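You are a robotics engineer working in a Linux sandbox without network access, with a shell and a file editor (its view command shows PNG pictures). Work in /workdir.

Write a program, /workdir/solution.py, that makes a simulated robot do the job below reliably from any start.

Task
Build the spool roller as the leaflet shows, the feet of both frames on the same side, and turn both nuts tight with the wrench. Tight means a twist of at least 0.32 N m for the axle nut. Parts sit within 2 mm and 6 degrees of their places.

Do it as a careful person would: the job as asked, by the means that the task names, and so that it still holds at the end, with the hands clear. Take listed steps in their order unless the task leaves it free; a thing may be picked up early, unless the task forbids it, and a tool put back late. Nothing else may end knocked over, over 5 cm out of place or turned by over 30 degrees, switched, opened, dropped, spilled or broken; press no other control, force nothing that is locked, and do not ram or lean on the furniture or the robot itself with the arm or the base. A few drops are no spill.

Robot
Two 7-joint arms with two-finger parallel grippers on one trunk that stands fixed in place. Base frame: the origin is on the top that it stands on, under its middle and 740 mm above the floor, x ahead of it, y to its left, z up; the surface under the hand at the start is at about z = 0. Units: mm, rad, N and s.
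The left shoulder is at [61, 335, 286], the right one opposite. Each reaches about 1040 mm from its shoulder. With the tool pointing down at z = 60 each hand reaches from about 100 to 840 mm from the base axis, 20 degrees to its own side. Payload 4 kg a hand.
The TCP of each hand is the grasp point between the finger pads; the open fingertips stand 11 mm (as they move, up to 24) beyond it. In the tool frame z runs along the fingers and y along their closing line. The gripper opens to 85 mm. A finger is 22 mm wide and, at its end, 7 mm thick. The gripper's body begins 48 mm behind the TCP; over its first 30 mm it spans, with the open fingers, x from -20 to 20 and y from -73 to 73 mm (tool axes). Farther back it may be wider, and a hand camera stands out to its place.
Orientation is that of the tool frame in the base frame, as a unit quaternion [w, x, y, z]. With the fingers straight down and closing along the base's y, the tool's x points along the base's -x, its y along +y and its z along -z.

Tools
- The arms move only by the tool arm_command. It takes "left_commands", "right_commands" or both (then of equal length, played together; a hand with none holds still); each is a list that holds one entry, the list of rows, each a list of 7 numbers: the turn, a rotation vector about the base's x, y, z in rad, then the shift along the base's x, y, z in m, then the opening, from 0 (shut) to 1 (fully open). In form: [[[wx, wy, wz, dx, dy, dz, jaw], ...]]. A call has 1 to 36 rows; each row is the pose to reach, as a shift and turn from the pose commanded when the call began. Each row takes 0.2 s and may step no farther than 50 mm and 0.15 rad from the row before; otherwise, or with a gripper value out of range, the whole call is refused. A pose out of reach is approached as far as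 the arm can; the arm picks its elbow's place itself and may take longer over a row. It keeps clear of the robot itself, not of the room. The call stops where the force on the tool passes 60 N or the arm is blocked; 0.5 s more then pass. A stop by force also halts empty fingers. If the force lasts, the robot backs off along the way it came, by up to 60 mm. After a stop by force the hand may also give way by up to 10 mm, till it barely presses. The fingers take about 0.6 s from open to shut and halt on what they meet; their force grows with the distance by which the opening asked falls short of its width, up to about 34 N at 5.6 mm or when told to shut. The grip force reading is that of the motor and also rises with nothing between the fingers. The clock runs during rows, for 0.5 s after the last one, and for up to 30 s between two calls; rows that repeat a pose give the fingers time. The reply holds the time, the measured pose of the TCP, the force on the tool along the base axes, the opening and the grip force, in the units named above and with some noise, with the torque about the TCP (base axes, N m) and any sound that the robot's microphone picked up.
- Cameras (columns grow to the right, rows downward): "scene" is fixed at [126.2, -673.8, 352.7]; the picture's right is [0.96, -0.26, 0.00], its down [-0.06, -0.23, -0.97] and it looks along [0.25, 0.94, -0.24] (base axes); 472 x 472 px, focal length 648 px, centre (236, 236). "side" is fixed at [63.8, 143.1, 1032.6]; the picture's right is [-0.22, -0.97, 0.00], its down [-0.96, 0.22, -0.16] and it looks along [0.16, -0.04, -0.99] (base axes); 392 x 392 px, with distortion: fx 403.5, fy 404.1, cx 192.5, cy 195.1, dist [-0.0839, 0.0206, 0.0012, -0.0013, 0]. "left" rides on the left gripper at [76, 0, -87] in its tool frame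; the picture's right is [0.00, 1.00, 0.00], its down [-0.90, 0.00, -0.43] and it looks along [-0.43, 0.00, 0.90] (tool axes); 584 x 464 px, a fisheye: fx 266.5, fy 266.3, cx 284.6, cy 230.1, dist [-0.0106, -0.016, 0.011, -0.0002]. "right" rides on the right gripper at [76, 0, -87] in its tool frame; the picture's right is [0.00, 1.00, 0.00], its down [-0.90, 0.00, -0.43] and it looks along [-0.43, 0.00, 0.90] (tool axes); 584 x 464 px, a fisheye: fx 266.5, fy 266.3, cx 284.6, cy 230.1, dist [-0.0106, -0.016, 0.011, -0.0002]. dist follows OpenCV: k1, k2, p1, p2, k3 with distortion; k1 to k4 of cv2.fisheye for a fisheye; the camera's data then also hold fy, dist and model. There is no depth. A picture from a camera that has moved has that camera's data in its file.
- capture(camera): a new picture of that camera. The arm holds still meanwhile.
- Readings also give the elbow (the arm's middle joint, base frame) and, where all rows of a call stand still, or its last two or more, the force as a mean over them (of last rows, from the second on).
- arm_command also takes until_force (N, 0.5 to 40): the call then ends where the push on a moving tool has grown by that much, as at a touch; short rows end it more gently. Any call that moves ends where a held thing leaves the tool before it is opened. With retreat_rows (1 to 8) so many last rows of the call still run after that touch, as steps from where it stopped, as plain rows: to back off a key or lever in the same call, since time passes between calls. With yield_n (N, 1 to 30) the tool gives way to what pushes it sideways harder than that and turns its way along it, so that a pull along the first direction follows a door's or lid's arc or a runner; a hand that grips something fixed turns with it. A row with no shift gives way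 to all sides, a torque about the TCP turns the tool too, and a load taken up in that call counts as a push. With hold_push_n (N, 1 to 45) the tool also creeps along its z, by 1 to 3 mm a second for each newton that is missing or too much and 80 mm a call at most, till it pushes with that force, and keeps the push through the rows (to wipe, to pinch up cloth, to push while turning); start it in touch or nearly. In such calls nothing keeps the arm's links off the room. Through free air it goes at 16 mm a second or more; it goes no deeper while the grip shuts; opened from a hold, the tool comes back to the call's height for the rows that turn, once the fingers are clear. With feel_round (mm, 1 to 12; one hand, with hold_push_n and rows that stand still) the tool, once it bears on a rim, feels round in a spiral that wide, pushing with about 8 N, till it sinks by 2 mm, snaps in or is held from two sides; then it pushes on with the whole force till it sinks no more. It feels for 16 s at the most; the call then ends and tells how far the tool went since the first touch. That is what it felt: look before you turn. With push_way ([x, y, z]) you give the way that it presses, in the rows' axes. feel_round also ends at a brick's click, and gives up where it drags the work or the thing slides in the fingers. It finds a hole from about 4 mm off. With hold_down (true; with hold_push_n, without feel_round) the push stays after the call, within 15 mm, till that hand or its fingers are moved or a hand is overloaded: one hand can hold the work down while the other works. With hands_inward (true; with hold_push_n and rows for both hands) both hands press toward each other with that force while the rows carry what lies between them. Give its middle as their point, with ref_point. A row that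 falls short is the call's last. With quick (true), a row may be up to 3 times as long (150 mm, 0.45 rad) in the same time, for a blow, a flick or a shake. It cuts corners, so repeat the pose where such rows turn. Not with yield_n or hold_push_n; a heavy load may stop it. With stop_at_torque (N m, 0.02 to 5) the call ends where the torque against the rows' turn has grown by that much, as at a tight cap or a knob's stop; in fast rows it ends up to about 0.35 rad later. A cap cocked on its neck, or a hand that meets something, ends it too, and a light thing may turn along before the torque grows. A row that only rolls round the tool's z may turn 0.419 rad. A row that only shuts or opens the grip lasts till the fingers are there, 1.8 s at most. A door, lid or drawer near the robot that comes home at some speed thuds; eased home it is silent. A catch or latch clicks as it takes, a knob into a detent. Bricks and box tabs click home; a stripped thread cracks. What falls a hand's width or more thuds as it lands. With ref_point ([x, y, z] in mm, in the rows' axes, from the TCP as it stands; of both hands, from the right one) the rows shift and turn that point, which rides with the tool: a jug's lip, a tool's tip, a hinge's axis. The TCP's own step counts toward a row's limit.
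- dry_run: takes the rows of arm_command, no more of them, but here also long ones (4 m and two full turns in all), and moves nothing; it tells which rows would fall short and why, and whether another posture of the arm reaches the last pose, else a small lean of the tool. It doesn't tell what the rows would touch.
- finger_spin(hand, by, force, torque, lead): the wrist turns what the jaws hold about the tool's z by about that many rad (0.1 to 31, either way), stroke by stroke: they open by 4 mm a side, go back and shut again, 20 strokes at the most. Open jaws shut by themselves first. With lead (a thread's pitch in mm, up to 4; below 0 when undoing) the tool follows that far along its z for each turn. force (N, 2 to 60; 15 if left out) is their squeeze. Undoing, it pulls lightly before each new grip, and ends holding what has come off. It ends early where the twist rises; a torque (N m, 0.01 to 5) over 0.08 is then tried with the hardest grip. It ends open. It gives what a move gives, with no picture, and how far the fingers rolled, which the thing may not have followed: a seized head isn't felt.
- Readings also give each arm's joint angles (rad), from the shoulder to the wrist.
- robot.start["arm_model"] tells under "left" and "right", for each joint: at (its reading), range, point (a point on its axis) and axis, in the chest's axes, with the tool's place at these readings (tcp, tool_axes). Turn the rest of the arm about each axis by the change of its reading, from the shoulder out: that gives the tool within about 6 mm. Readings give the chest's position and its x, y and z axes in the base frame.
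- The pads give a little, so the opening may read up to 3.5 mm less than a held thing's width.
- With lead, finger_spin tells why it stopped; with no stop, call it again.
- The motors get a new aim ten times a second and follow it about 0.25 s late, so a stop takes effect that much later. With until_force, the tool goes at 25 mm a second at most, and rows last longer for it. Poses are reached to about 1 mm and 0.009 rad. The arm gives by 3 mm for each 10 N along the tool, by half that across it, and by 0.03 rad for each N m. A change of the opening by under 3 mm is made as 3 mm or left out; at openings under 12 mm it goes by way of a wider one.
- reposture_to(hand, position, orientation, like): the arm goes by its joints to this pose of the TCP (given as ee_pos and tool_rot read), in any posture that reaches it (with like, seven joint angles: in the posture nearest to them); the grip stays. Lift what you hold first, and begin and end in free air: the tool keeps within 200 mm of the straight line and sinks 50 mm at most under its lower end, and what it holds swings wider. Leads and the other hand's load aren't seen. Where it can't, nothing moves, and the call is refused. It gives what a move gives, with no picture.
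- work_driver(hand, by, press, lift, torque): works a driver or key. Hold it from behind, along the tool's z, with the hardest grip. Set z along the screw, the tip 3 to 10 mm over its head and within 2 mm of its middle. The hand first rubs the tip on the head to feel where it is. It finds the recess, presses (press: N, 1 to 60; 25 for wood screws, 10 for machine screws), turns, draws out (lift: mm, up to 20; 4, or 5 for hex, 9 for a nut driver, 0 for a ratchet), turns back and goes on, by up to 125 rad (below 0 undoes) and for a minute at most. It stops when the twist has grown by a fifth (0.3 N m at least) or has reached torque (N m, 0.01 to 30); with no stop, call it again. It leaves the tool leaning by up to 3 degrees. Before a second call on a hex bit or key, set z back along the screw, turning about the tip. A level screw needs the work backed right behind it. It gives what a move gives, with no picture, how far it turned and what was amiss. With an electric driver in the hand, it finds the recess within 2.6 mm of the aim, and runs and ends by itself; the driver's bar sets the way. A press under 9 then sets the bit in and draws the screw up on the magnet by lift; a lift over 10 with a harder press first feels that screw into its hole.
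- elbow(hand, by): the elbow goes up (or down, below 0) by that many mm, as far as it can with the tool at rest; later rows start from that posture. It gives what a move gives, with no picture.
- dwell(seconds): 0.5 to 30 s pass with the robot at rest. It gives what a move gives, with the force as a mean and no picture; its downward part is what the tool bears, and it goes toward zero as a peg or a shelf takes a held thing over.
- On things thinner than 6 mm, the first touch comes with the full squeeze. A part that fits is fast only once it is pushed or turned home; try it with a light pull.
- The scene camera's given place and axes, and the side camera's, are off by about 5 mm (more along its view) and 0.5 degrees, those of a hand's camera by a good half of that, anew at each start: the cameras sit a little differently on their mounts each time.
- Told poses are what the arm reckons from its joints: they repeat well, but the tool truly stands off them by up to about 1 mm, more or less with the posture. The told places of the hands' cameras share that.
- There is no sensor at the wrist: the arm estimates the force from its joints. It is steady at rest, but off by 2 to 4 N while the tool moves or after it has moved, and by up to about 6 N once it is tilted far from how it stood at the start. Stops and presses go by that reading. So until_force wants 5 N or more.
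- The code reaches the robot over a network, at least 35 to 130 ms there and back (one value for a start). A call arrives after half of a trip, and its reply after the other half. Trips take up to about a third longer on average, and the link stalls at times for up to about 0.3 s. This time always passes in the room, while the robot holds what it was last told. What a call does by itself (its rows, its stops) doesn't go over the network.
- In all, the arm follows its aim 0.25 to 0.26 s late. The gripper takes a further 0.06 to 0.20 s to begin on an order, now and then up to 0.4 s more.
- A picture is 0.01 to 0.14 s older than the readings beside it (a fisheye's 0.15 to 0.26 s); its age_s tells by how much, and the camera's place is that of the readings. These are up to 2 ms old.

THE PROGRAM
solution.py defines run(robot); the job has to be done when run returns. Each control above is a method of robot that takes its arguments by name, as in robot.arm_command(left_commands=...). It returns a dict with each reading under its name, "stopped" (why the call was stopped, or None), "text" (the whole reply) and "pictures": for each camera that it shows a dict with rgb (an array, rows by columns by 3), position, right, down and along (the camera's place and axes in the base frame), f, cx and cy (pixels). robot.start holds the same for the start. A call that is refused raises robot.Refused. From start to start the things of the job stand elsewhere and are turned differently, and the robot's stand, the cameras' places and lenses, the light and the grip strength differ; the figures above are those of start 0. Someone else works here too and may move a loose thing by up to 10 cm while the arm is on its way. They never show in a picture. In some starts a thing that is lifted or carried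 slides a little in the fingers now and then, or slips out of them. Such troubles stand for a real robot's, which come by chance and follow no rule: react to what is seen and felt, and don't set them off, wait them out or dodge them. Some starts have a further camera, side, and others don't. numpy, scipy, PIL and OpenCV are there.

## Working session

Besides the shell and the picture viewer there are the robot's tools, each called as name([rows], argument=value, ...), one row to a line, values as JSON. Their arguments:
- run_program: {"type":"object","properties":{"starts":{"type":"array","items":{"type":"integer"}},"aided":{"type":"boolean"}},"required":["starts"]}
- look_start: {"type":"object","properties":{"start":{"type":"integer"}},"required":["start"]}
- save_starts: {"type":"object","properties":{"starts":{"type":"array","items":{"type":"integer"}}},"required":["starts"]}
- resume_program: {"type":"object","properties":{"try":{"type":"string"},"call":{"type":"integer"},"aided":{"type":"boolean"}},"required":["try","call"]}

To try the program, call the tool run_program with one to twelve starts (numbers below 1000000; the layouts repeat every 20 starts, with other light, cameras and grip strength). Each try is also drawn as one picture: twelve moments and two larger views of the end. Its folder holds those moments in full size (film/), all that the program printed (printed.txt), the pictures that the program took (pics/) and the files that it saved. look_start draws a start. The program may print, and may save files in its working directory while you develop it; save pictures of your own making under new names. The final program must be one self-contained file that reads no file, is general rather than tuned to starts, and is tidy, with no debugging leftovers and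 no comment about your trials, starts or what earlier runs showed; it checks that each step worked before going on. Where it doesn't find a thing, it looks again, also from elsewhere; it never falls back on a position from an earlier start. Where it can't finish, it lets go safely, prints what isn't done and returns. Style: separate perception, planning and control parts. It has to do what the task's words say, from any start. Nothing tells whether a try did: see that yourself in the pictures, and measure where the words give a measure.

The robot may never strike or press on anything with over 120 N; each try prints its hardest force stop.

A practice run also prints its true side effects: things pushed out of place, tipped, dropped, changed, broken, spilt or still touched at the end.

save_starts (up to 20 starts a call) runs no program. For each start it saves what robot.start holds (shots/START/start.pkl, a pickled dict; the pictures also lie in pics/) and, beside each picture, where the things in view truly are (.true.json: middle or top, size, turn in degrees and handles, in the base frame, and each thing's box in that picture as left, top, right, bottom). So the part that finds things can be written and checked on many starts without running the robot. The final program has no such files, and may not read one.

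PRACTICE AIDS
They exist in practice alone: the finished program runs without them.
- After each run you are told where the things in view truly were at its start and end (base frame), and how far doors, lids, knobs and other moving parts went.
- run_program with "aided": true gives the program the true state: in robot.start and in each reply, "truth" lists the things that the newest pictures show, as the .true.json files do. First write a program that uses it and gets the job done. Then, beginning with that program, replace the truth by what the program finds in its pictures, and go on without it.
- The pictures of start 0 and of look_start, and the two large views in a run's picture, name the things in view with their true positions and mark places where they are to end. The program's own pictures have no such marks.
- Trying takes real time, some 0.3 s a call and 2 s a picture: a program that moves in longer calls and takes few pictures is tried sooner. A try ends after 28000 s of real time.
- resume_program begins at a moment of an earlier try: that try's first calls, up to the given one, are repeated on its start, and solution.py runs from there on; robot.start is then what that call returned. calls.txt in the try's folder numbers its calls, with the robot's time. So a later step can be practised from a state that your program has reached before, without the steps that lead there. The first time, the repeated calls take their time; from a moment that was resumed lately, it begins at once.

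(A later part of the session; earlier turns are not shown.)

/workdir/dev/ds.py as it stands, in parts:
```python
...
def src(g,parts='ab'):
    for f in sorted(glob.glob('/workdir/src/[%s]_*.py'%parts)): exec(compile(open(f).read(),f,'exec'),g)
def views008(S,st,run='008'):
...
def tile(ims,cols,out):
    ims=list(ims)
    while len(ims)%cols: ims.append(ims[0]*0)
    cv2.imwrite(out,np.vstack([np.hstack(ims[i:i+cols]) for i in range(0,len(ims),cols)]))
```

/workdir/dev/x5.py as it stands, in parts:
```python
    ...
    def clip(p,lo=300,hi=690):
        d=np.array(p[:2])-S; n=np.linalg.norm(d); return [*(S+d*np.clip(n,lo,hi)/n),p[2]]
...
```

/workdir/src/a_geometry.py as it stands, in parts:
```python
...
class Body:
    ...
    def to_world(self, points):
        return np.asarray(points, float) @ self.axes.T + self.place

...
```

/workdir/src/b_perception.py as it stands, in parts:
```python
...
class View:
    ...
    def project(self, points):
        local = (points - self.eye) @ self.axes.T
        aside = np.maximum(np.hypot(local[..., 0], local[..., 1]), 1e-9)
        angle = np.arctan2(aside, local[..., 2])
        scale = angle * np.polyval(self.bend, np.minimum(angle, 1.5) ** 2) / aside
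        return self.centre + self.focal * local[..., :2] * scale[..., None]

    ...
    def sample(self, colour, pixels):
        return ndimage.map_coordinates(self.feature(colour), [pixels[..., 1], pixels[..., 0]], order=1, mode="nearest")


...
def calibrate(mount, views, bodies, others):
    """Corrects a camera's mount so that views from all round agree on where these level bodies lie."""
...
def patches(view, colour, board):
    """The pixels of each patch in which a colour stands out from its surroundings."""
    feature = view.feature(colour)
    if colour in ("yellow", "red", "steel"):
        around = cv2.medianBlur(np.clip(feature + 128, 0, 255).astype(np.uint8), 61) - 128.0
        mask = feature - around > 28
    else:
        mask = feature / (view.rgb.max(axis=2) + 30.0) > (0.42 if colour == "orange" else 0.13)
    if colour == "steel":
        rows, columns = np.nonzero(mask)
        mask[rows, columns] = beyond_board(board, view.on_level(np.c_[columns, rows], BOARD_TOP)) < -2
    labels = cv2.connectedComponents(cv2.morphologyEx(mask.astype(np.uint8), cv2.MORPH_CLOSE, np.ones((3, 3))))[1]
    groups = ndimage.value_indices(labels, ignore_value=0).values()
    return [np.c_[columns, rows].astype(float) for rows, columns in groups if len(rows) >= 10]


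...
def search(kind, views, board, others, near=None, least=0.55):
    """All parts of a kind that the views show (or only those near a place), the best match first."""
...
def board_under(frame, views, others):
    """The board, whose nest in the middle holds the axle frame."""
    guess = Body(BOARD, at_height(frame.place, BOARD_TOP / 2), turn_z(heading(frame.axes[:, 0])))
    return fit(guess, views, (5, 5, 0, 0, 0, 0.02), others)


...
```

```bash
cd /workdir; python3 - <<'E'
b=open('src/b_perception.py').read()
b=b.replace('''(0.42 if colour == "orange" else 0.13)''','''{"orange": 0.42, "blue": 0.13, "teal": 0.08}[colour]''')
b=b.replace('''    labels = cv2.connectedComponents(cv2.morphologyEx(mask.astype(np.uint8), cv2.MORPH_CLOSE, np.ones((3, 3))))[1]''','''    bridge = np.ones((9, 9) if colour == "teal" else (3, 3))       # an axle may cross its frame
    labels = cv2.connectedComponents(cv2.morphologyEx(mask.astype(np.uint8), cv2.MORPH_CLOSE, bridge))[1]''')
open('src/b_perception.py','w').write(b)
E
cd dev; python3 t_surv.py
```

```text
100 frames [np.float64(0.91)] board 0.89 leaf foot -101 side -8 yaw -0.0 slope 60 hw 255
  roller 0.3s | 0.82 e0.7 | 0.69 e0.4
  side frame 0.2s | 0.86 e1.3
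  bearing 0.3s | 0.96 e0.7 | 0.95 e0.8 | 0.95 e0.8 | 0.94 e0.8
  spanner 0.1s | 0.47 FALSE[-12.  -0.  11.] | 0.42 FALSE[208.  65.  21.]
  spacer 0.6s | 0.92 e0.8 L178/90 | 0.90 e2.4 ATT | 0.83 e2.6 ATT L-95/90 | 0.82 e2.6 ATT L123/90
  nut 0.7s | 0.85 e0.6 | 0.78 e0.6 | 0.64 FALSE[-118.  -15.   18.] | 0.54 FALSE[-168.  -15.   18.] | 0.50 FALSE[-218.  -15.   18.] | 0.48 FALSE[231. -61.  10.] | 0.42 FALSE[273. -60.  10.]
   total 4.6
101 frames [np.float64(0.87)] board 0.56 leaf foot -99 side 1 yaw -0.2 slope 60 hw 255
  roller 0.3s | 0.79 e0.5 | 0.52 e5.8
  side frame 0.2s | 0.88 e1.1
  bearing 0.3s | 0.95 e0.5 | 0.94 e0.5 | 0.93 e0.5 | 0.93 e0.5 | 0.40 FALSE[459.  73.  -3.]
  spanner 0.5s | 0.52 FALSE[175. -67.  21.]
  spacer 0.6s | 0.86 e1.0 L178/90 | 0.82 e2.6 ATT L88/90 | 0.75 e2.6 ATT L98/90 | 0.74 e0.5 | 0.48 FALSE[459.  75.  -0.] | 0.41 FALSE[489.  74.  -0.]
  nut 0.6s | 0.90 FALSE[231. -62.  10.] | 0.75 e0.4 | 0.75 e0.5 | 0.56 FALSE[-118.  -15.   18.] | 0.55 FALSE[162. -74.  10.] | 0.53 FALSE[260. -72.  18.]
   total 4.8
102 frames [np.float64(0.93)] board 0.79 leaf foot -99 side -11 yaw 0.6 slope 60 hw 255
  roller 0.4s | 0.80 e0.7 | 0.79 e1.6
  side frame 0.1s | 0.89 e1.7
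  bearing 0.3s | 0.98 e1.2 | 0.97 e1.3 | 0.96 e1.2 | 0.95 e1.4
  spanner 0.3s | 0.60 FALSE[184. -68.  11.] | 0.43 FALSE[207.  65.  21.] | 0.41 FALSE[-12.  -0.  11.]
  spacer 0.8s | 0.96 e1.8 L-89/90 | 0.92 e0.8 | 0.85 e0.9 | 0.80 e0.8 | 0.42 FALSE[491.  74.  -0.]
  nut 0.6s | 0.90 e1.0 | 0.82 e0.9 | 0.69 FALSE[-168.  -15.   18.] | 0.69 FALSE[-118.  -15.   18.]
   total 4.9
103 frames [np.float64(0.9)] board 0.79 leaf foot -99 side 10 yaw 0.4 slope 60 hw 255
  roller 0.3s | 0.76 e0.8 | 0.76 e0.6 L-179/90
  side frame 0.2s | 0.88 e1.5
  bearing 0.3s | 0.94 e1.0 | 0.93 e0.9 | 0.93 e1.0 | 0.92 e0.9 | 0.61 FALSE[-29. 292.  -4.] | 0.58 FALSE[467. -38.  -4.] | 0.53 FALSE[  1. 275.  -3.] | 0.41 FALSE[459.  74.  -3.]
  spanner 0.3s | 0.52 FALSE[-12.  -0.  11.] | 0.51 FALSE[182. -69.  12.] | 0.42 FALSE[212.  65.  21.]
  spacer 0.5s | 0.93 e2.8 ATT L-157/90 | 0.86 e0.9 | 0.83 e0.5 | 0.80 e0.6
  nut 0.6s | 0.83 e0.8 | 0.75 e1.0 | 0.59 FALSE[-268.  -15.   18.] | 0.56 FALSE[-118.  -15.   18.] | 0.51 FALSE[-169.  -15.   18.] | 0.47 FALSE[-219.  -15.   18.] | 0.41 FALSE[197. -68.  18.]
   total 4.5
104 frames [np.float64(0.94)] board 0.89 leaf foot -100 side 6 yaw -0.3 slope 60 hw 255
  roller 0.3s | 0.83 e0.5 | 0.82 e0.6
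  side frame 0.1s | 0.89 e1.1
  bearing 0.3s | 0.97 e0.6 | 0.97 e0.7 | 0.96 e0.7 | 0.95 e0.6 | 0.55 FALSE[477. -36.  -4.] | 0.46 FALSE[460.  72.  -3.]
  spanner 0.3s | 0.61 FALSE[183. -68.  11.] | 0.42 FALSE[206.  66.  21.] | 0.41 FALSE[-12.  -0.  11.]
  spacer 0.5s | 0.97 e0.3 | 0.91 e0.3 | 0.87 e2.5 ATT L178/90 | 0.85 e2.5 ATT L-100/90
  nut 0.8s | 0.89 e0.6 | 0.86 e0.5 | 0.72 FALSE[-168.  -15.   18.] | 0.71 FALSE[-118.  -15.   18.] | 0.54 FALSE[200. -67.  18.] | 0.45 FALSE[173. -67.  18.]
   total 4.7
105 frames [np.float64(0.92)] board 0.75 leaf foot -98 side -15 yaw 0.1 slope 60 hw 255
  roller 0.4s | 0.80 e0.5 | 0.80 e2.2 L179/90
  side frame 0.2s | 0.88 e1.2
  bearing 0.2s | 0.95 e0.8 | 0.94 e0.7 | 0.93 e0.8 | 0.93 e0.8 | 0.55 FALSE[ 27. 281.  -4.] | 0.45 FALSE[458.  74.  -3.]
  spanner 0.3s | 0.41 FALSE[219.  65.  21.]
  spacer 0.6s | 0.86 e2.6 ATT L-176/90 | 0.81 e0.9 | 0.80 e2.6 ATT L-107/90 | 0.78 e2.6 ATT L129/90
  nut 0.6s | 0.78 e0.6 | 0.72 e0.6 | 0.53 FALSE[-118.  -15.   18.] | 0.51 FALSE[231. -61.  10.] | 0.50 FALSE[272. -60.  10.] | 0.48 FALSE[-168.  -15.   18.]
   total 4.5
107 frames [np.float64(0.93)] board 0.83 leaf foot -99 side -3 yaw -0.5 slope 60 hw 255
  roller 0.3s | 0.81 e0.2 | 0.78 e1.9 L178/84
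  side frame 0.2s | 0.89 e1.0
  bearing 0.2s | 0.96 e0.6 | 0.96 e0.6 | 0.95 e0.6 | 0.93 e0.6 | 0.49 FALSE[ 28. 274.  -4.]
  spanner 0.2s | 0.43 FALSE[219.  65.  21.] | 0.42 FALSE[-12.  -0.  11.]
  spacer 0.5s | 0.95 e0.3 | 0.91 e0.3 | 0.89 e0.3 | 0.87 e0.3 | 0.42 FALSE[451.  -6.  -1.]
  nut 0.8s | 0.89 e0.3 | 0.84 e0.3 | 0.75 FALSE[-267.  -15.   18.] | 0.69 FALSE[-118.  -15.   18.] | 0.61 FALSE[-168.  -15.   18.] | 0.57 FALSE[-218.  -15.   18.] | 0.47 FALSE[231. -61.  10.]
   total 4.6
108 frames [np.float64(0.93)] board 0.85 leaf foot -99 side 13 yaw -0.1 slope 60 hw 255
  roller 0.4s | 0.84 e0.3 | 0.81 e1.3 L-176/90
  side frame 0.1s | 0.93 e1.0
  bearing 0.3s | 0.96 e0.6 | 0.96 e0.6 | 0.95 e0.6 | 0.95 e0.6 | 0.41 FALSE[458.  73.  -3.]
  spanner 0.3s | 0.59 FALSE[176. -68.  12.] | 0.44 FALSE[-12.  -0.  11.] | 0.43 FALSE[219.  65.  21.]
  spacer 0.8s | 0.96 e0.5 | 0.96 e0.2 | 0.90 e0.6 | 0.90 e0.2
  nut 1.2s | 0.90 e0.5 | 0.83 e0.4 | 0.69 FALSE[-118.  -15.   18.] | 0.64 FALSE[-217.  -15.   18.] | 0.63 FALSE[-168.  -15.   18.] | 0.52 FALSE[231. -62.  10.] | 0.48 FALSE[160. -62.  10.] | 0.46 FALSE[272. -60.  10.] | 0.45 FALSE[231. -75.  10.] | 0.43 FALSE[-264.  -17.   18.]
   total 5.6
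109 frames [np.float64(0.93)] board 0.83 leaf foot -99 side 3 yaw -0.0 slope 60 hw 255
  roller 0.3s | 0.82 e0.8 | 0.77 e0.9
  side frame 0.2s | 0.85 e0.6
  bearing 0.3s | 0.96 e0.7 | 0.96 e0.8 | 0.96 e0.7 | 0.94 e0.9 | 0.45 FALSE[505. -75.  -4.] | 0.44 FALSE[460.  72.  -3.] | 0.43 FALSE[479.  54.  -4.]
  spanner 0.2s | 0.41 FALSE[219.  65.  21.] | 0.40 FALSE[-12.  -0.  11.]
  spacer 0.5s | 0.89 e0.7 | 0.86 e1.7 L-156/90 | 0.86 e0.5 | 0.85 e0.6
  nut 0.9s | 0.85 e0.6 | 0.85 e0.6 | 0.69 FALSE[-167.  -15.   18.] | 0.69 FALSE[-118.  -15.   18.] | 0.48 FALSE[133. -67.  18.] | 0.46 FALSE[161. -62.  10.] | 0.45 FALSE[202. -69.  10.]
   total 4.7
110 frames [np.float64(0.92)] board 0.77 leaf foot -98 side 13 yaw 0.1 slope 60 hw 255
  roller 0.3s | 0.80 e0.3 | 0.73 e1.5 L173/89
  side frame 0.2s | 0.89 e1.1
  bearing 0.3s | 0.98 e0.7 | 0.97 e0.7 | 0.96 e0.7 | 0.96 e0.8 | 0.57 FALSE[476. -35.  -4.]
  spanner 0.3s | 0.59 FALSE[172. -67.  21.] | 0.41 FALSE[-12.  -0.  11.] | 0.41 FALSE[179.  65.  21.]
  spacer 0.4s | 0.90 e0.3 | 0.88 e2.5 ATT L167/90 | 0.85 e0.4 | 0.66 e1.0 L160/90
  nut 0.8s | 0.93 FALSE[160. -61.  10.] | 0.93 FALSE[231. -75.  10.] | 0.87 FALSE[161. -74.  10.] | 0.86 e0.5 | 0.79 e0.3 | 0.71 FALSE[-218.  -15.   18.] | 0.70 FALSE[-118.  -15.   18.] | 0.69 FALSE[-168.  -15.   18.] | 0.67 FALSE[-267.  -15.   18.]
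   total 4.4
111 frames [np.float64(0.88)] board 0.73 leaf foot -100 side -4 yaw -0.2 slope 60 hw 255
  roller 0.3s | 0.80 e0.6 | 0.77 e1.2 L89/89
  side frame 0.2s | 0.89 e0.5
  bearing 0.3s | 0.96 e0.7 | 0.95 e0.8 | 0.94 e0.8 | 0.93 e0.8 | 0.44 FALSE[460.  73.  -3.]
  spanner 0.3s | 0.59 FALSE[175. -67.  21.] | 0.43 FALSE[-13.  -0.  11.] | 0.42 FALSE[179.  65.  21.]
  spacer 0.6s | 0.97 e1.6 | 0.94 e2.6 ATT L125/90 | 0.86 e0.3 | 0.85 e0.2 | 0.57 FALSE[441.  37.  -0.]
  nut 0.9s | 0.93 FALSE[161. -62.  10.] | 0.84 e0.6 | 0.83 e0.7 | 0.69 FALSE[-117.  -15.   18.] | 0.67 FALSE[-167.  -15.   18.] | 0.64 FALSE[158. -73.  18.] | 0.54 FALSE[-267.  -15.   18.] | 0.41 FALSE[-213.  -12.   18.]
   total 4.9
```

View /workdir/pics/m1.png

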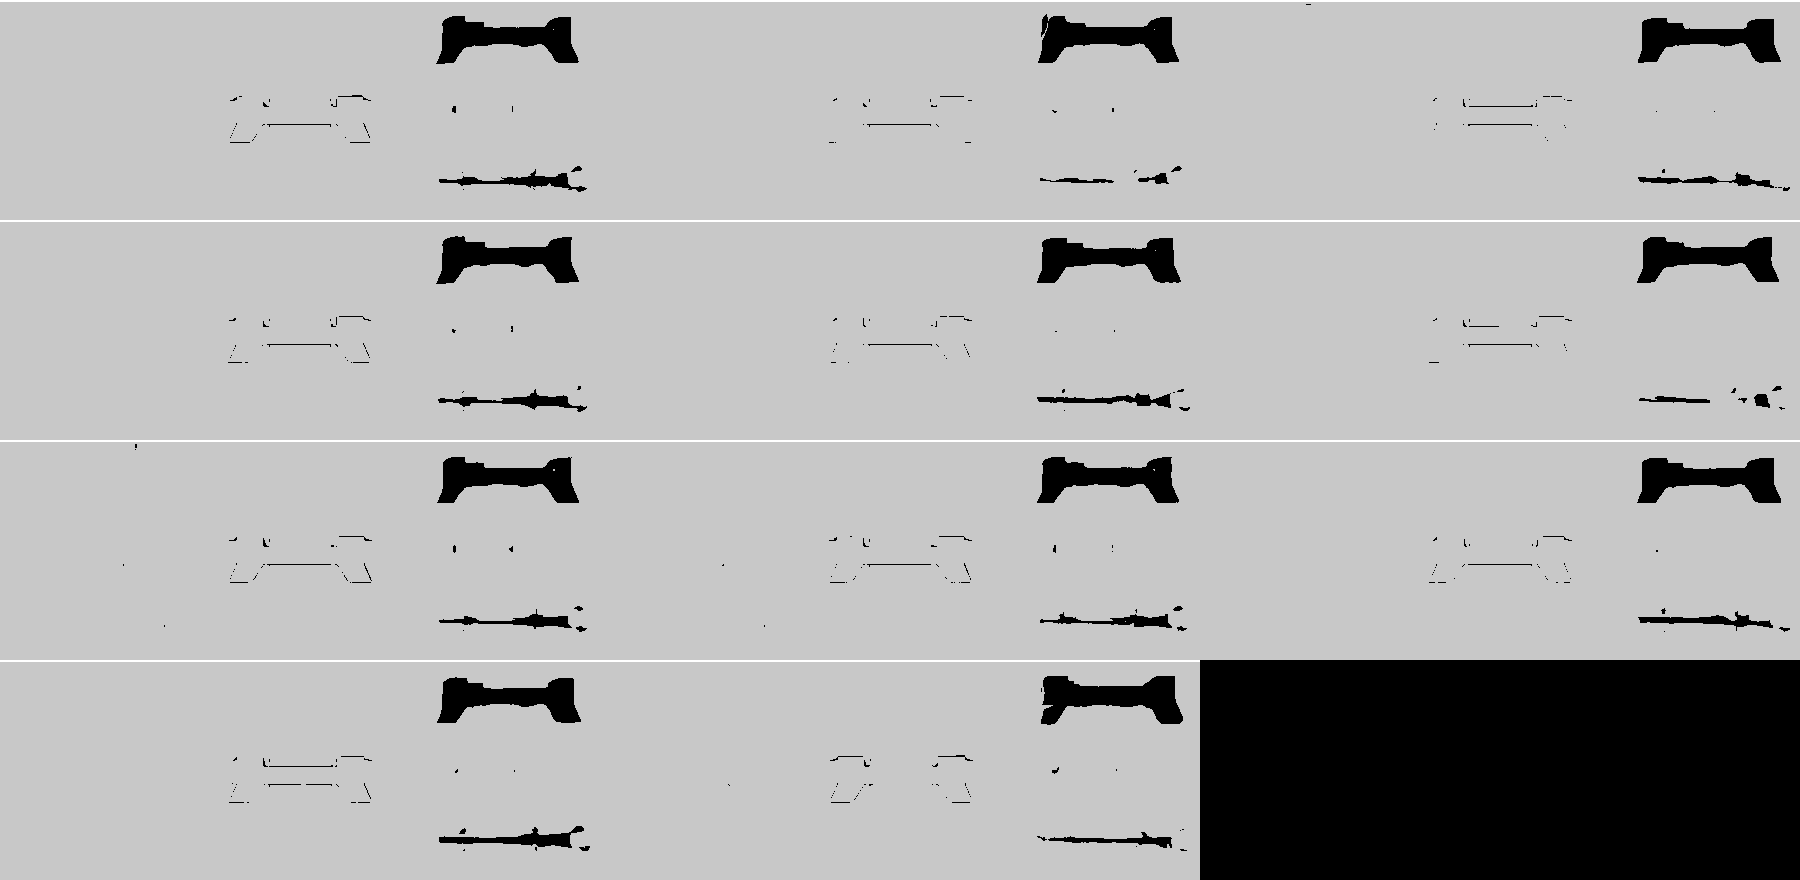

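```bash
cd /workdir/dev; cat > t1.py <<'E'
from ds import *
S=globals(); src(S)
ims=[]
for st in (101,105,110,107):
    m,V,tr=views008(S,st); f=search(AXLE_FRAME,V[:1],None,[])[0]; bd=board_under(f,V[:1],[]); f,bd=calibrate(m,V[:8],[f,bd],[])
    for v in (V[3],V[-3]):
        X,Y=np.meshgrid(np.arange(95,300,.45),np.arange(20,-100,-.45)); P=bd.to_world(np.stack([X,Y,X*0+22],-1)); uv=v.project(P).astype(np.float32)
        ims.append(cv2.remap(v.rgb[...,::-1].copy(),uv[...,0],uv[...,1],cv2.INTER_CUBIC))
        ims.append(cv2.cvtColor(np.clip(2*v.sample('steel',uv)+220,0,255).astype(np.uint8),cv2.COLOR_GRAY2BGR))
tile(ims,4,'/workdir/pics/m1.png')
E
python3 t1.py
```

```text
(no output)
```

View /workdir/pics/m1.png

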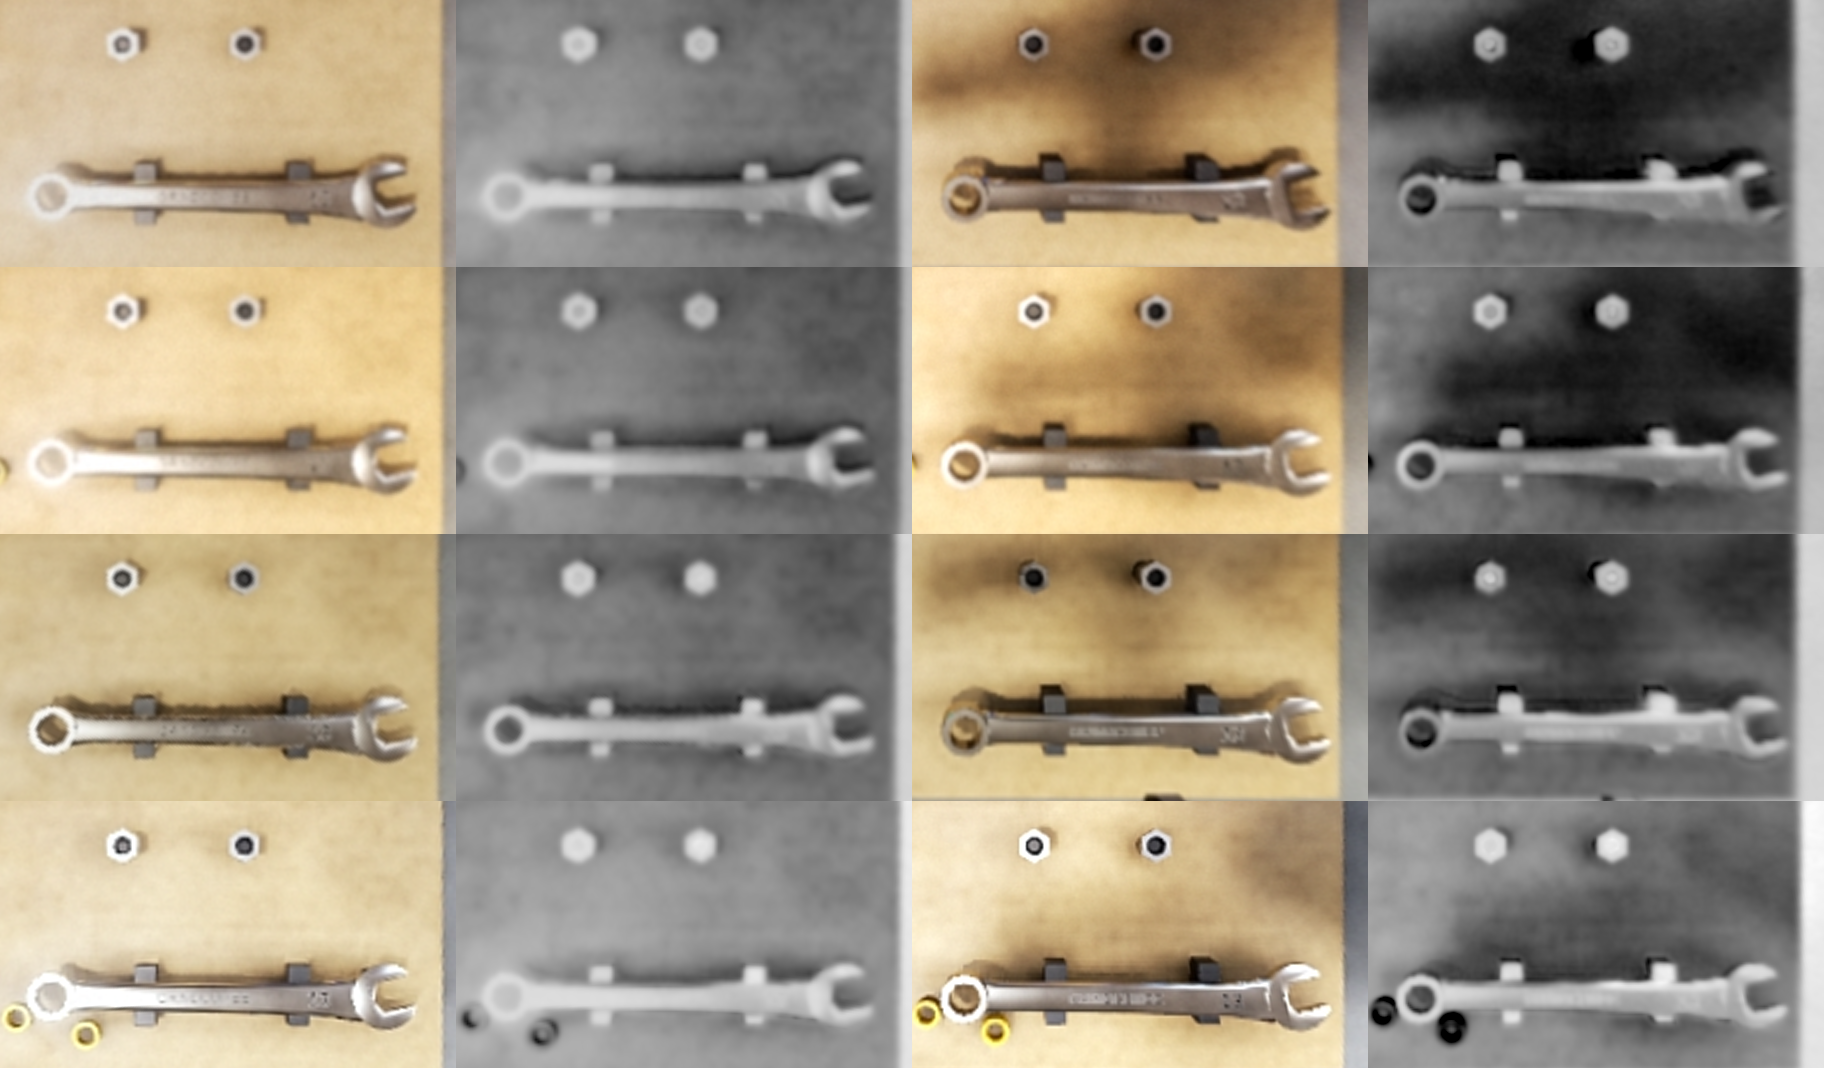

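```bash
cd /workdir/dev; cat > t1.py <<'E'
from ds import *
S=globals(); src(S)
D=[]
for st in (100,101,102,103,104,105,107,108,109,110):
    m,V,tr=views008(S,st); f=search(AXLE_FRAME,V[:1],None,[])[0]; bd=board_under(f,V[:1],[]); f,bd=calibrate(m,V[:8],[f,bd],[]); D.append((f,V))
pickle.dump([(f.place,f.axes) for f,V in D],open('/tmp/f.pkl','wb'))
def avg(x0,x1,y0,y1,z,idx,res=.16):
    X,Y=np.meshgrid(np.arange(x0,x1,res),np.arange(y1,y0,-res)); A=[]
    for f,V in D:
        for i in idx:
            v=V[i]; uv=v.project(f.to_world(np.stack([X,Y,X*0+z-18],-1))).astype(np.float32)
            A.append(cv2.remap(v.rgb[...,::-1].copy(),uv[...,0],uv[...,1],cv2.INTER_CUBIC))
    im=np.mean(A,0).astype(np.uint8)
    for x in range(int(np.ceil(x0/10))*10,x1,10): i=int((x-x0)/res); im[::5,i]=(0,0,255); cv2.putText(im,str(x),(i,10),0,.35,(0,0,0))
    for y in range(int(np.ceil(y0/10+.01))*10,y1,10): i=int((y1-y)/res); im[i,::5]=(0,0,255); cv2.putText(im,str(y),(0,i),0,.35,(0,0,0))
    return im
ims=[avg(100,295,-88,-48,z,i) for z,i in((32,[3]),(32,[-3]),(32,[-4]))]+[avg(100,295,40,92,30,[-2])]+[avg(-290,-95,-80,0,22,[1])]
cv2.imwrite('/workdir/pics/m1.png',np.vstack(ims))
E
python3 t1.py
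```

```text
(no output)
```

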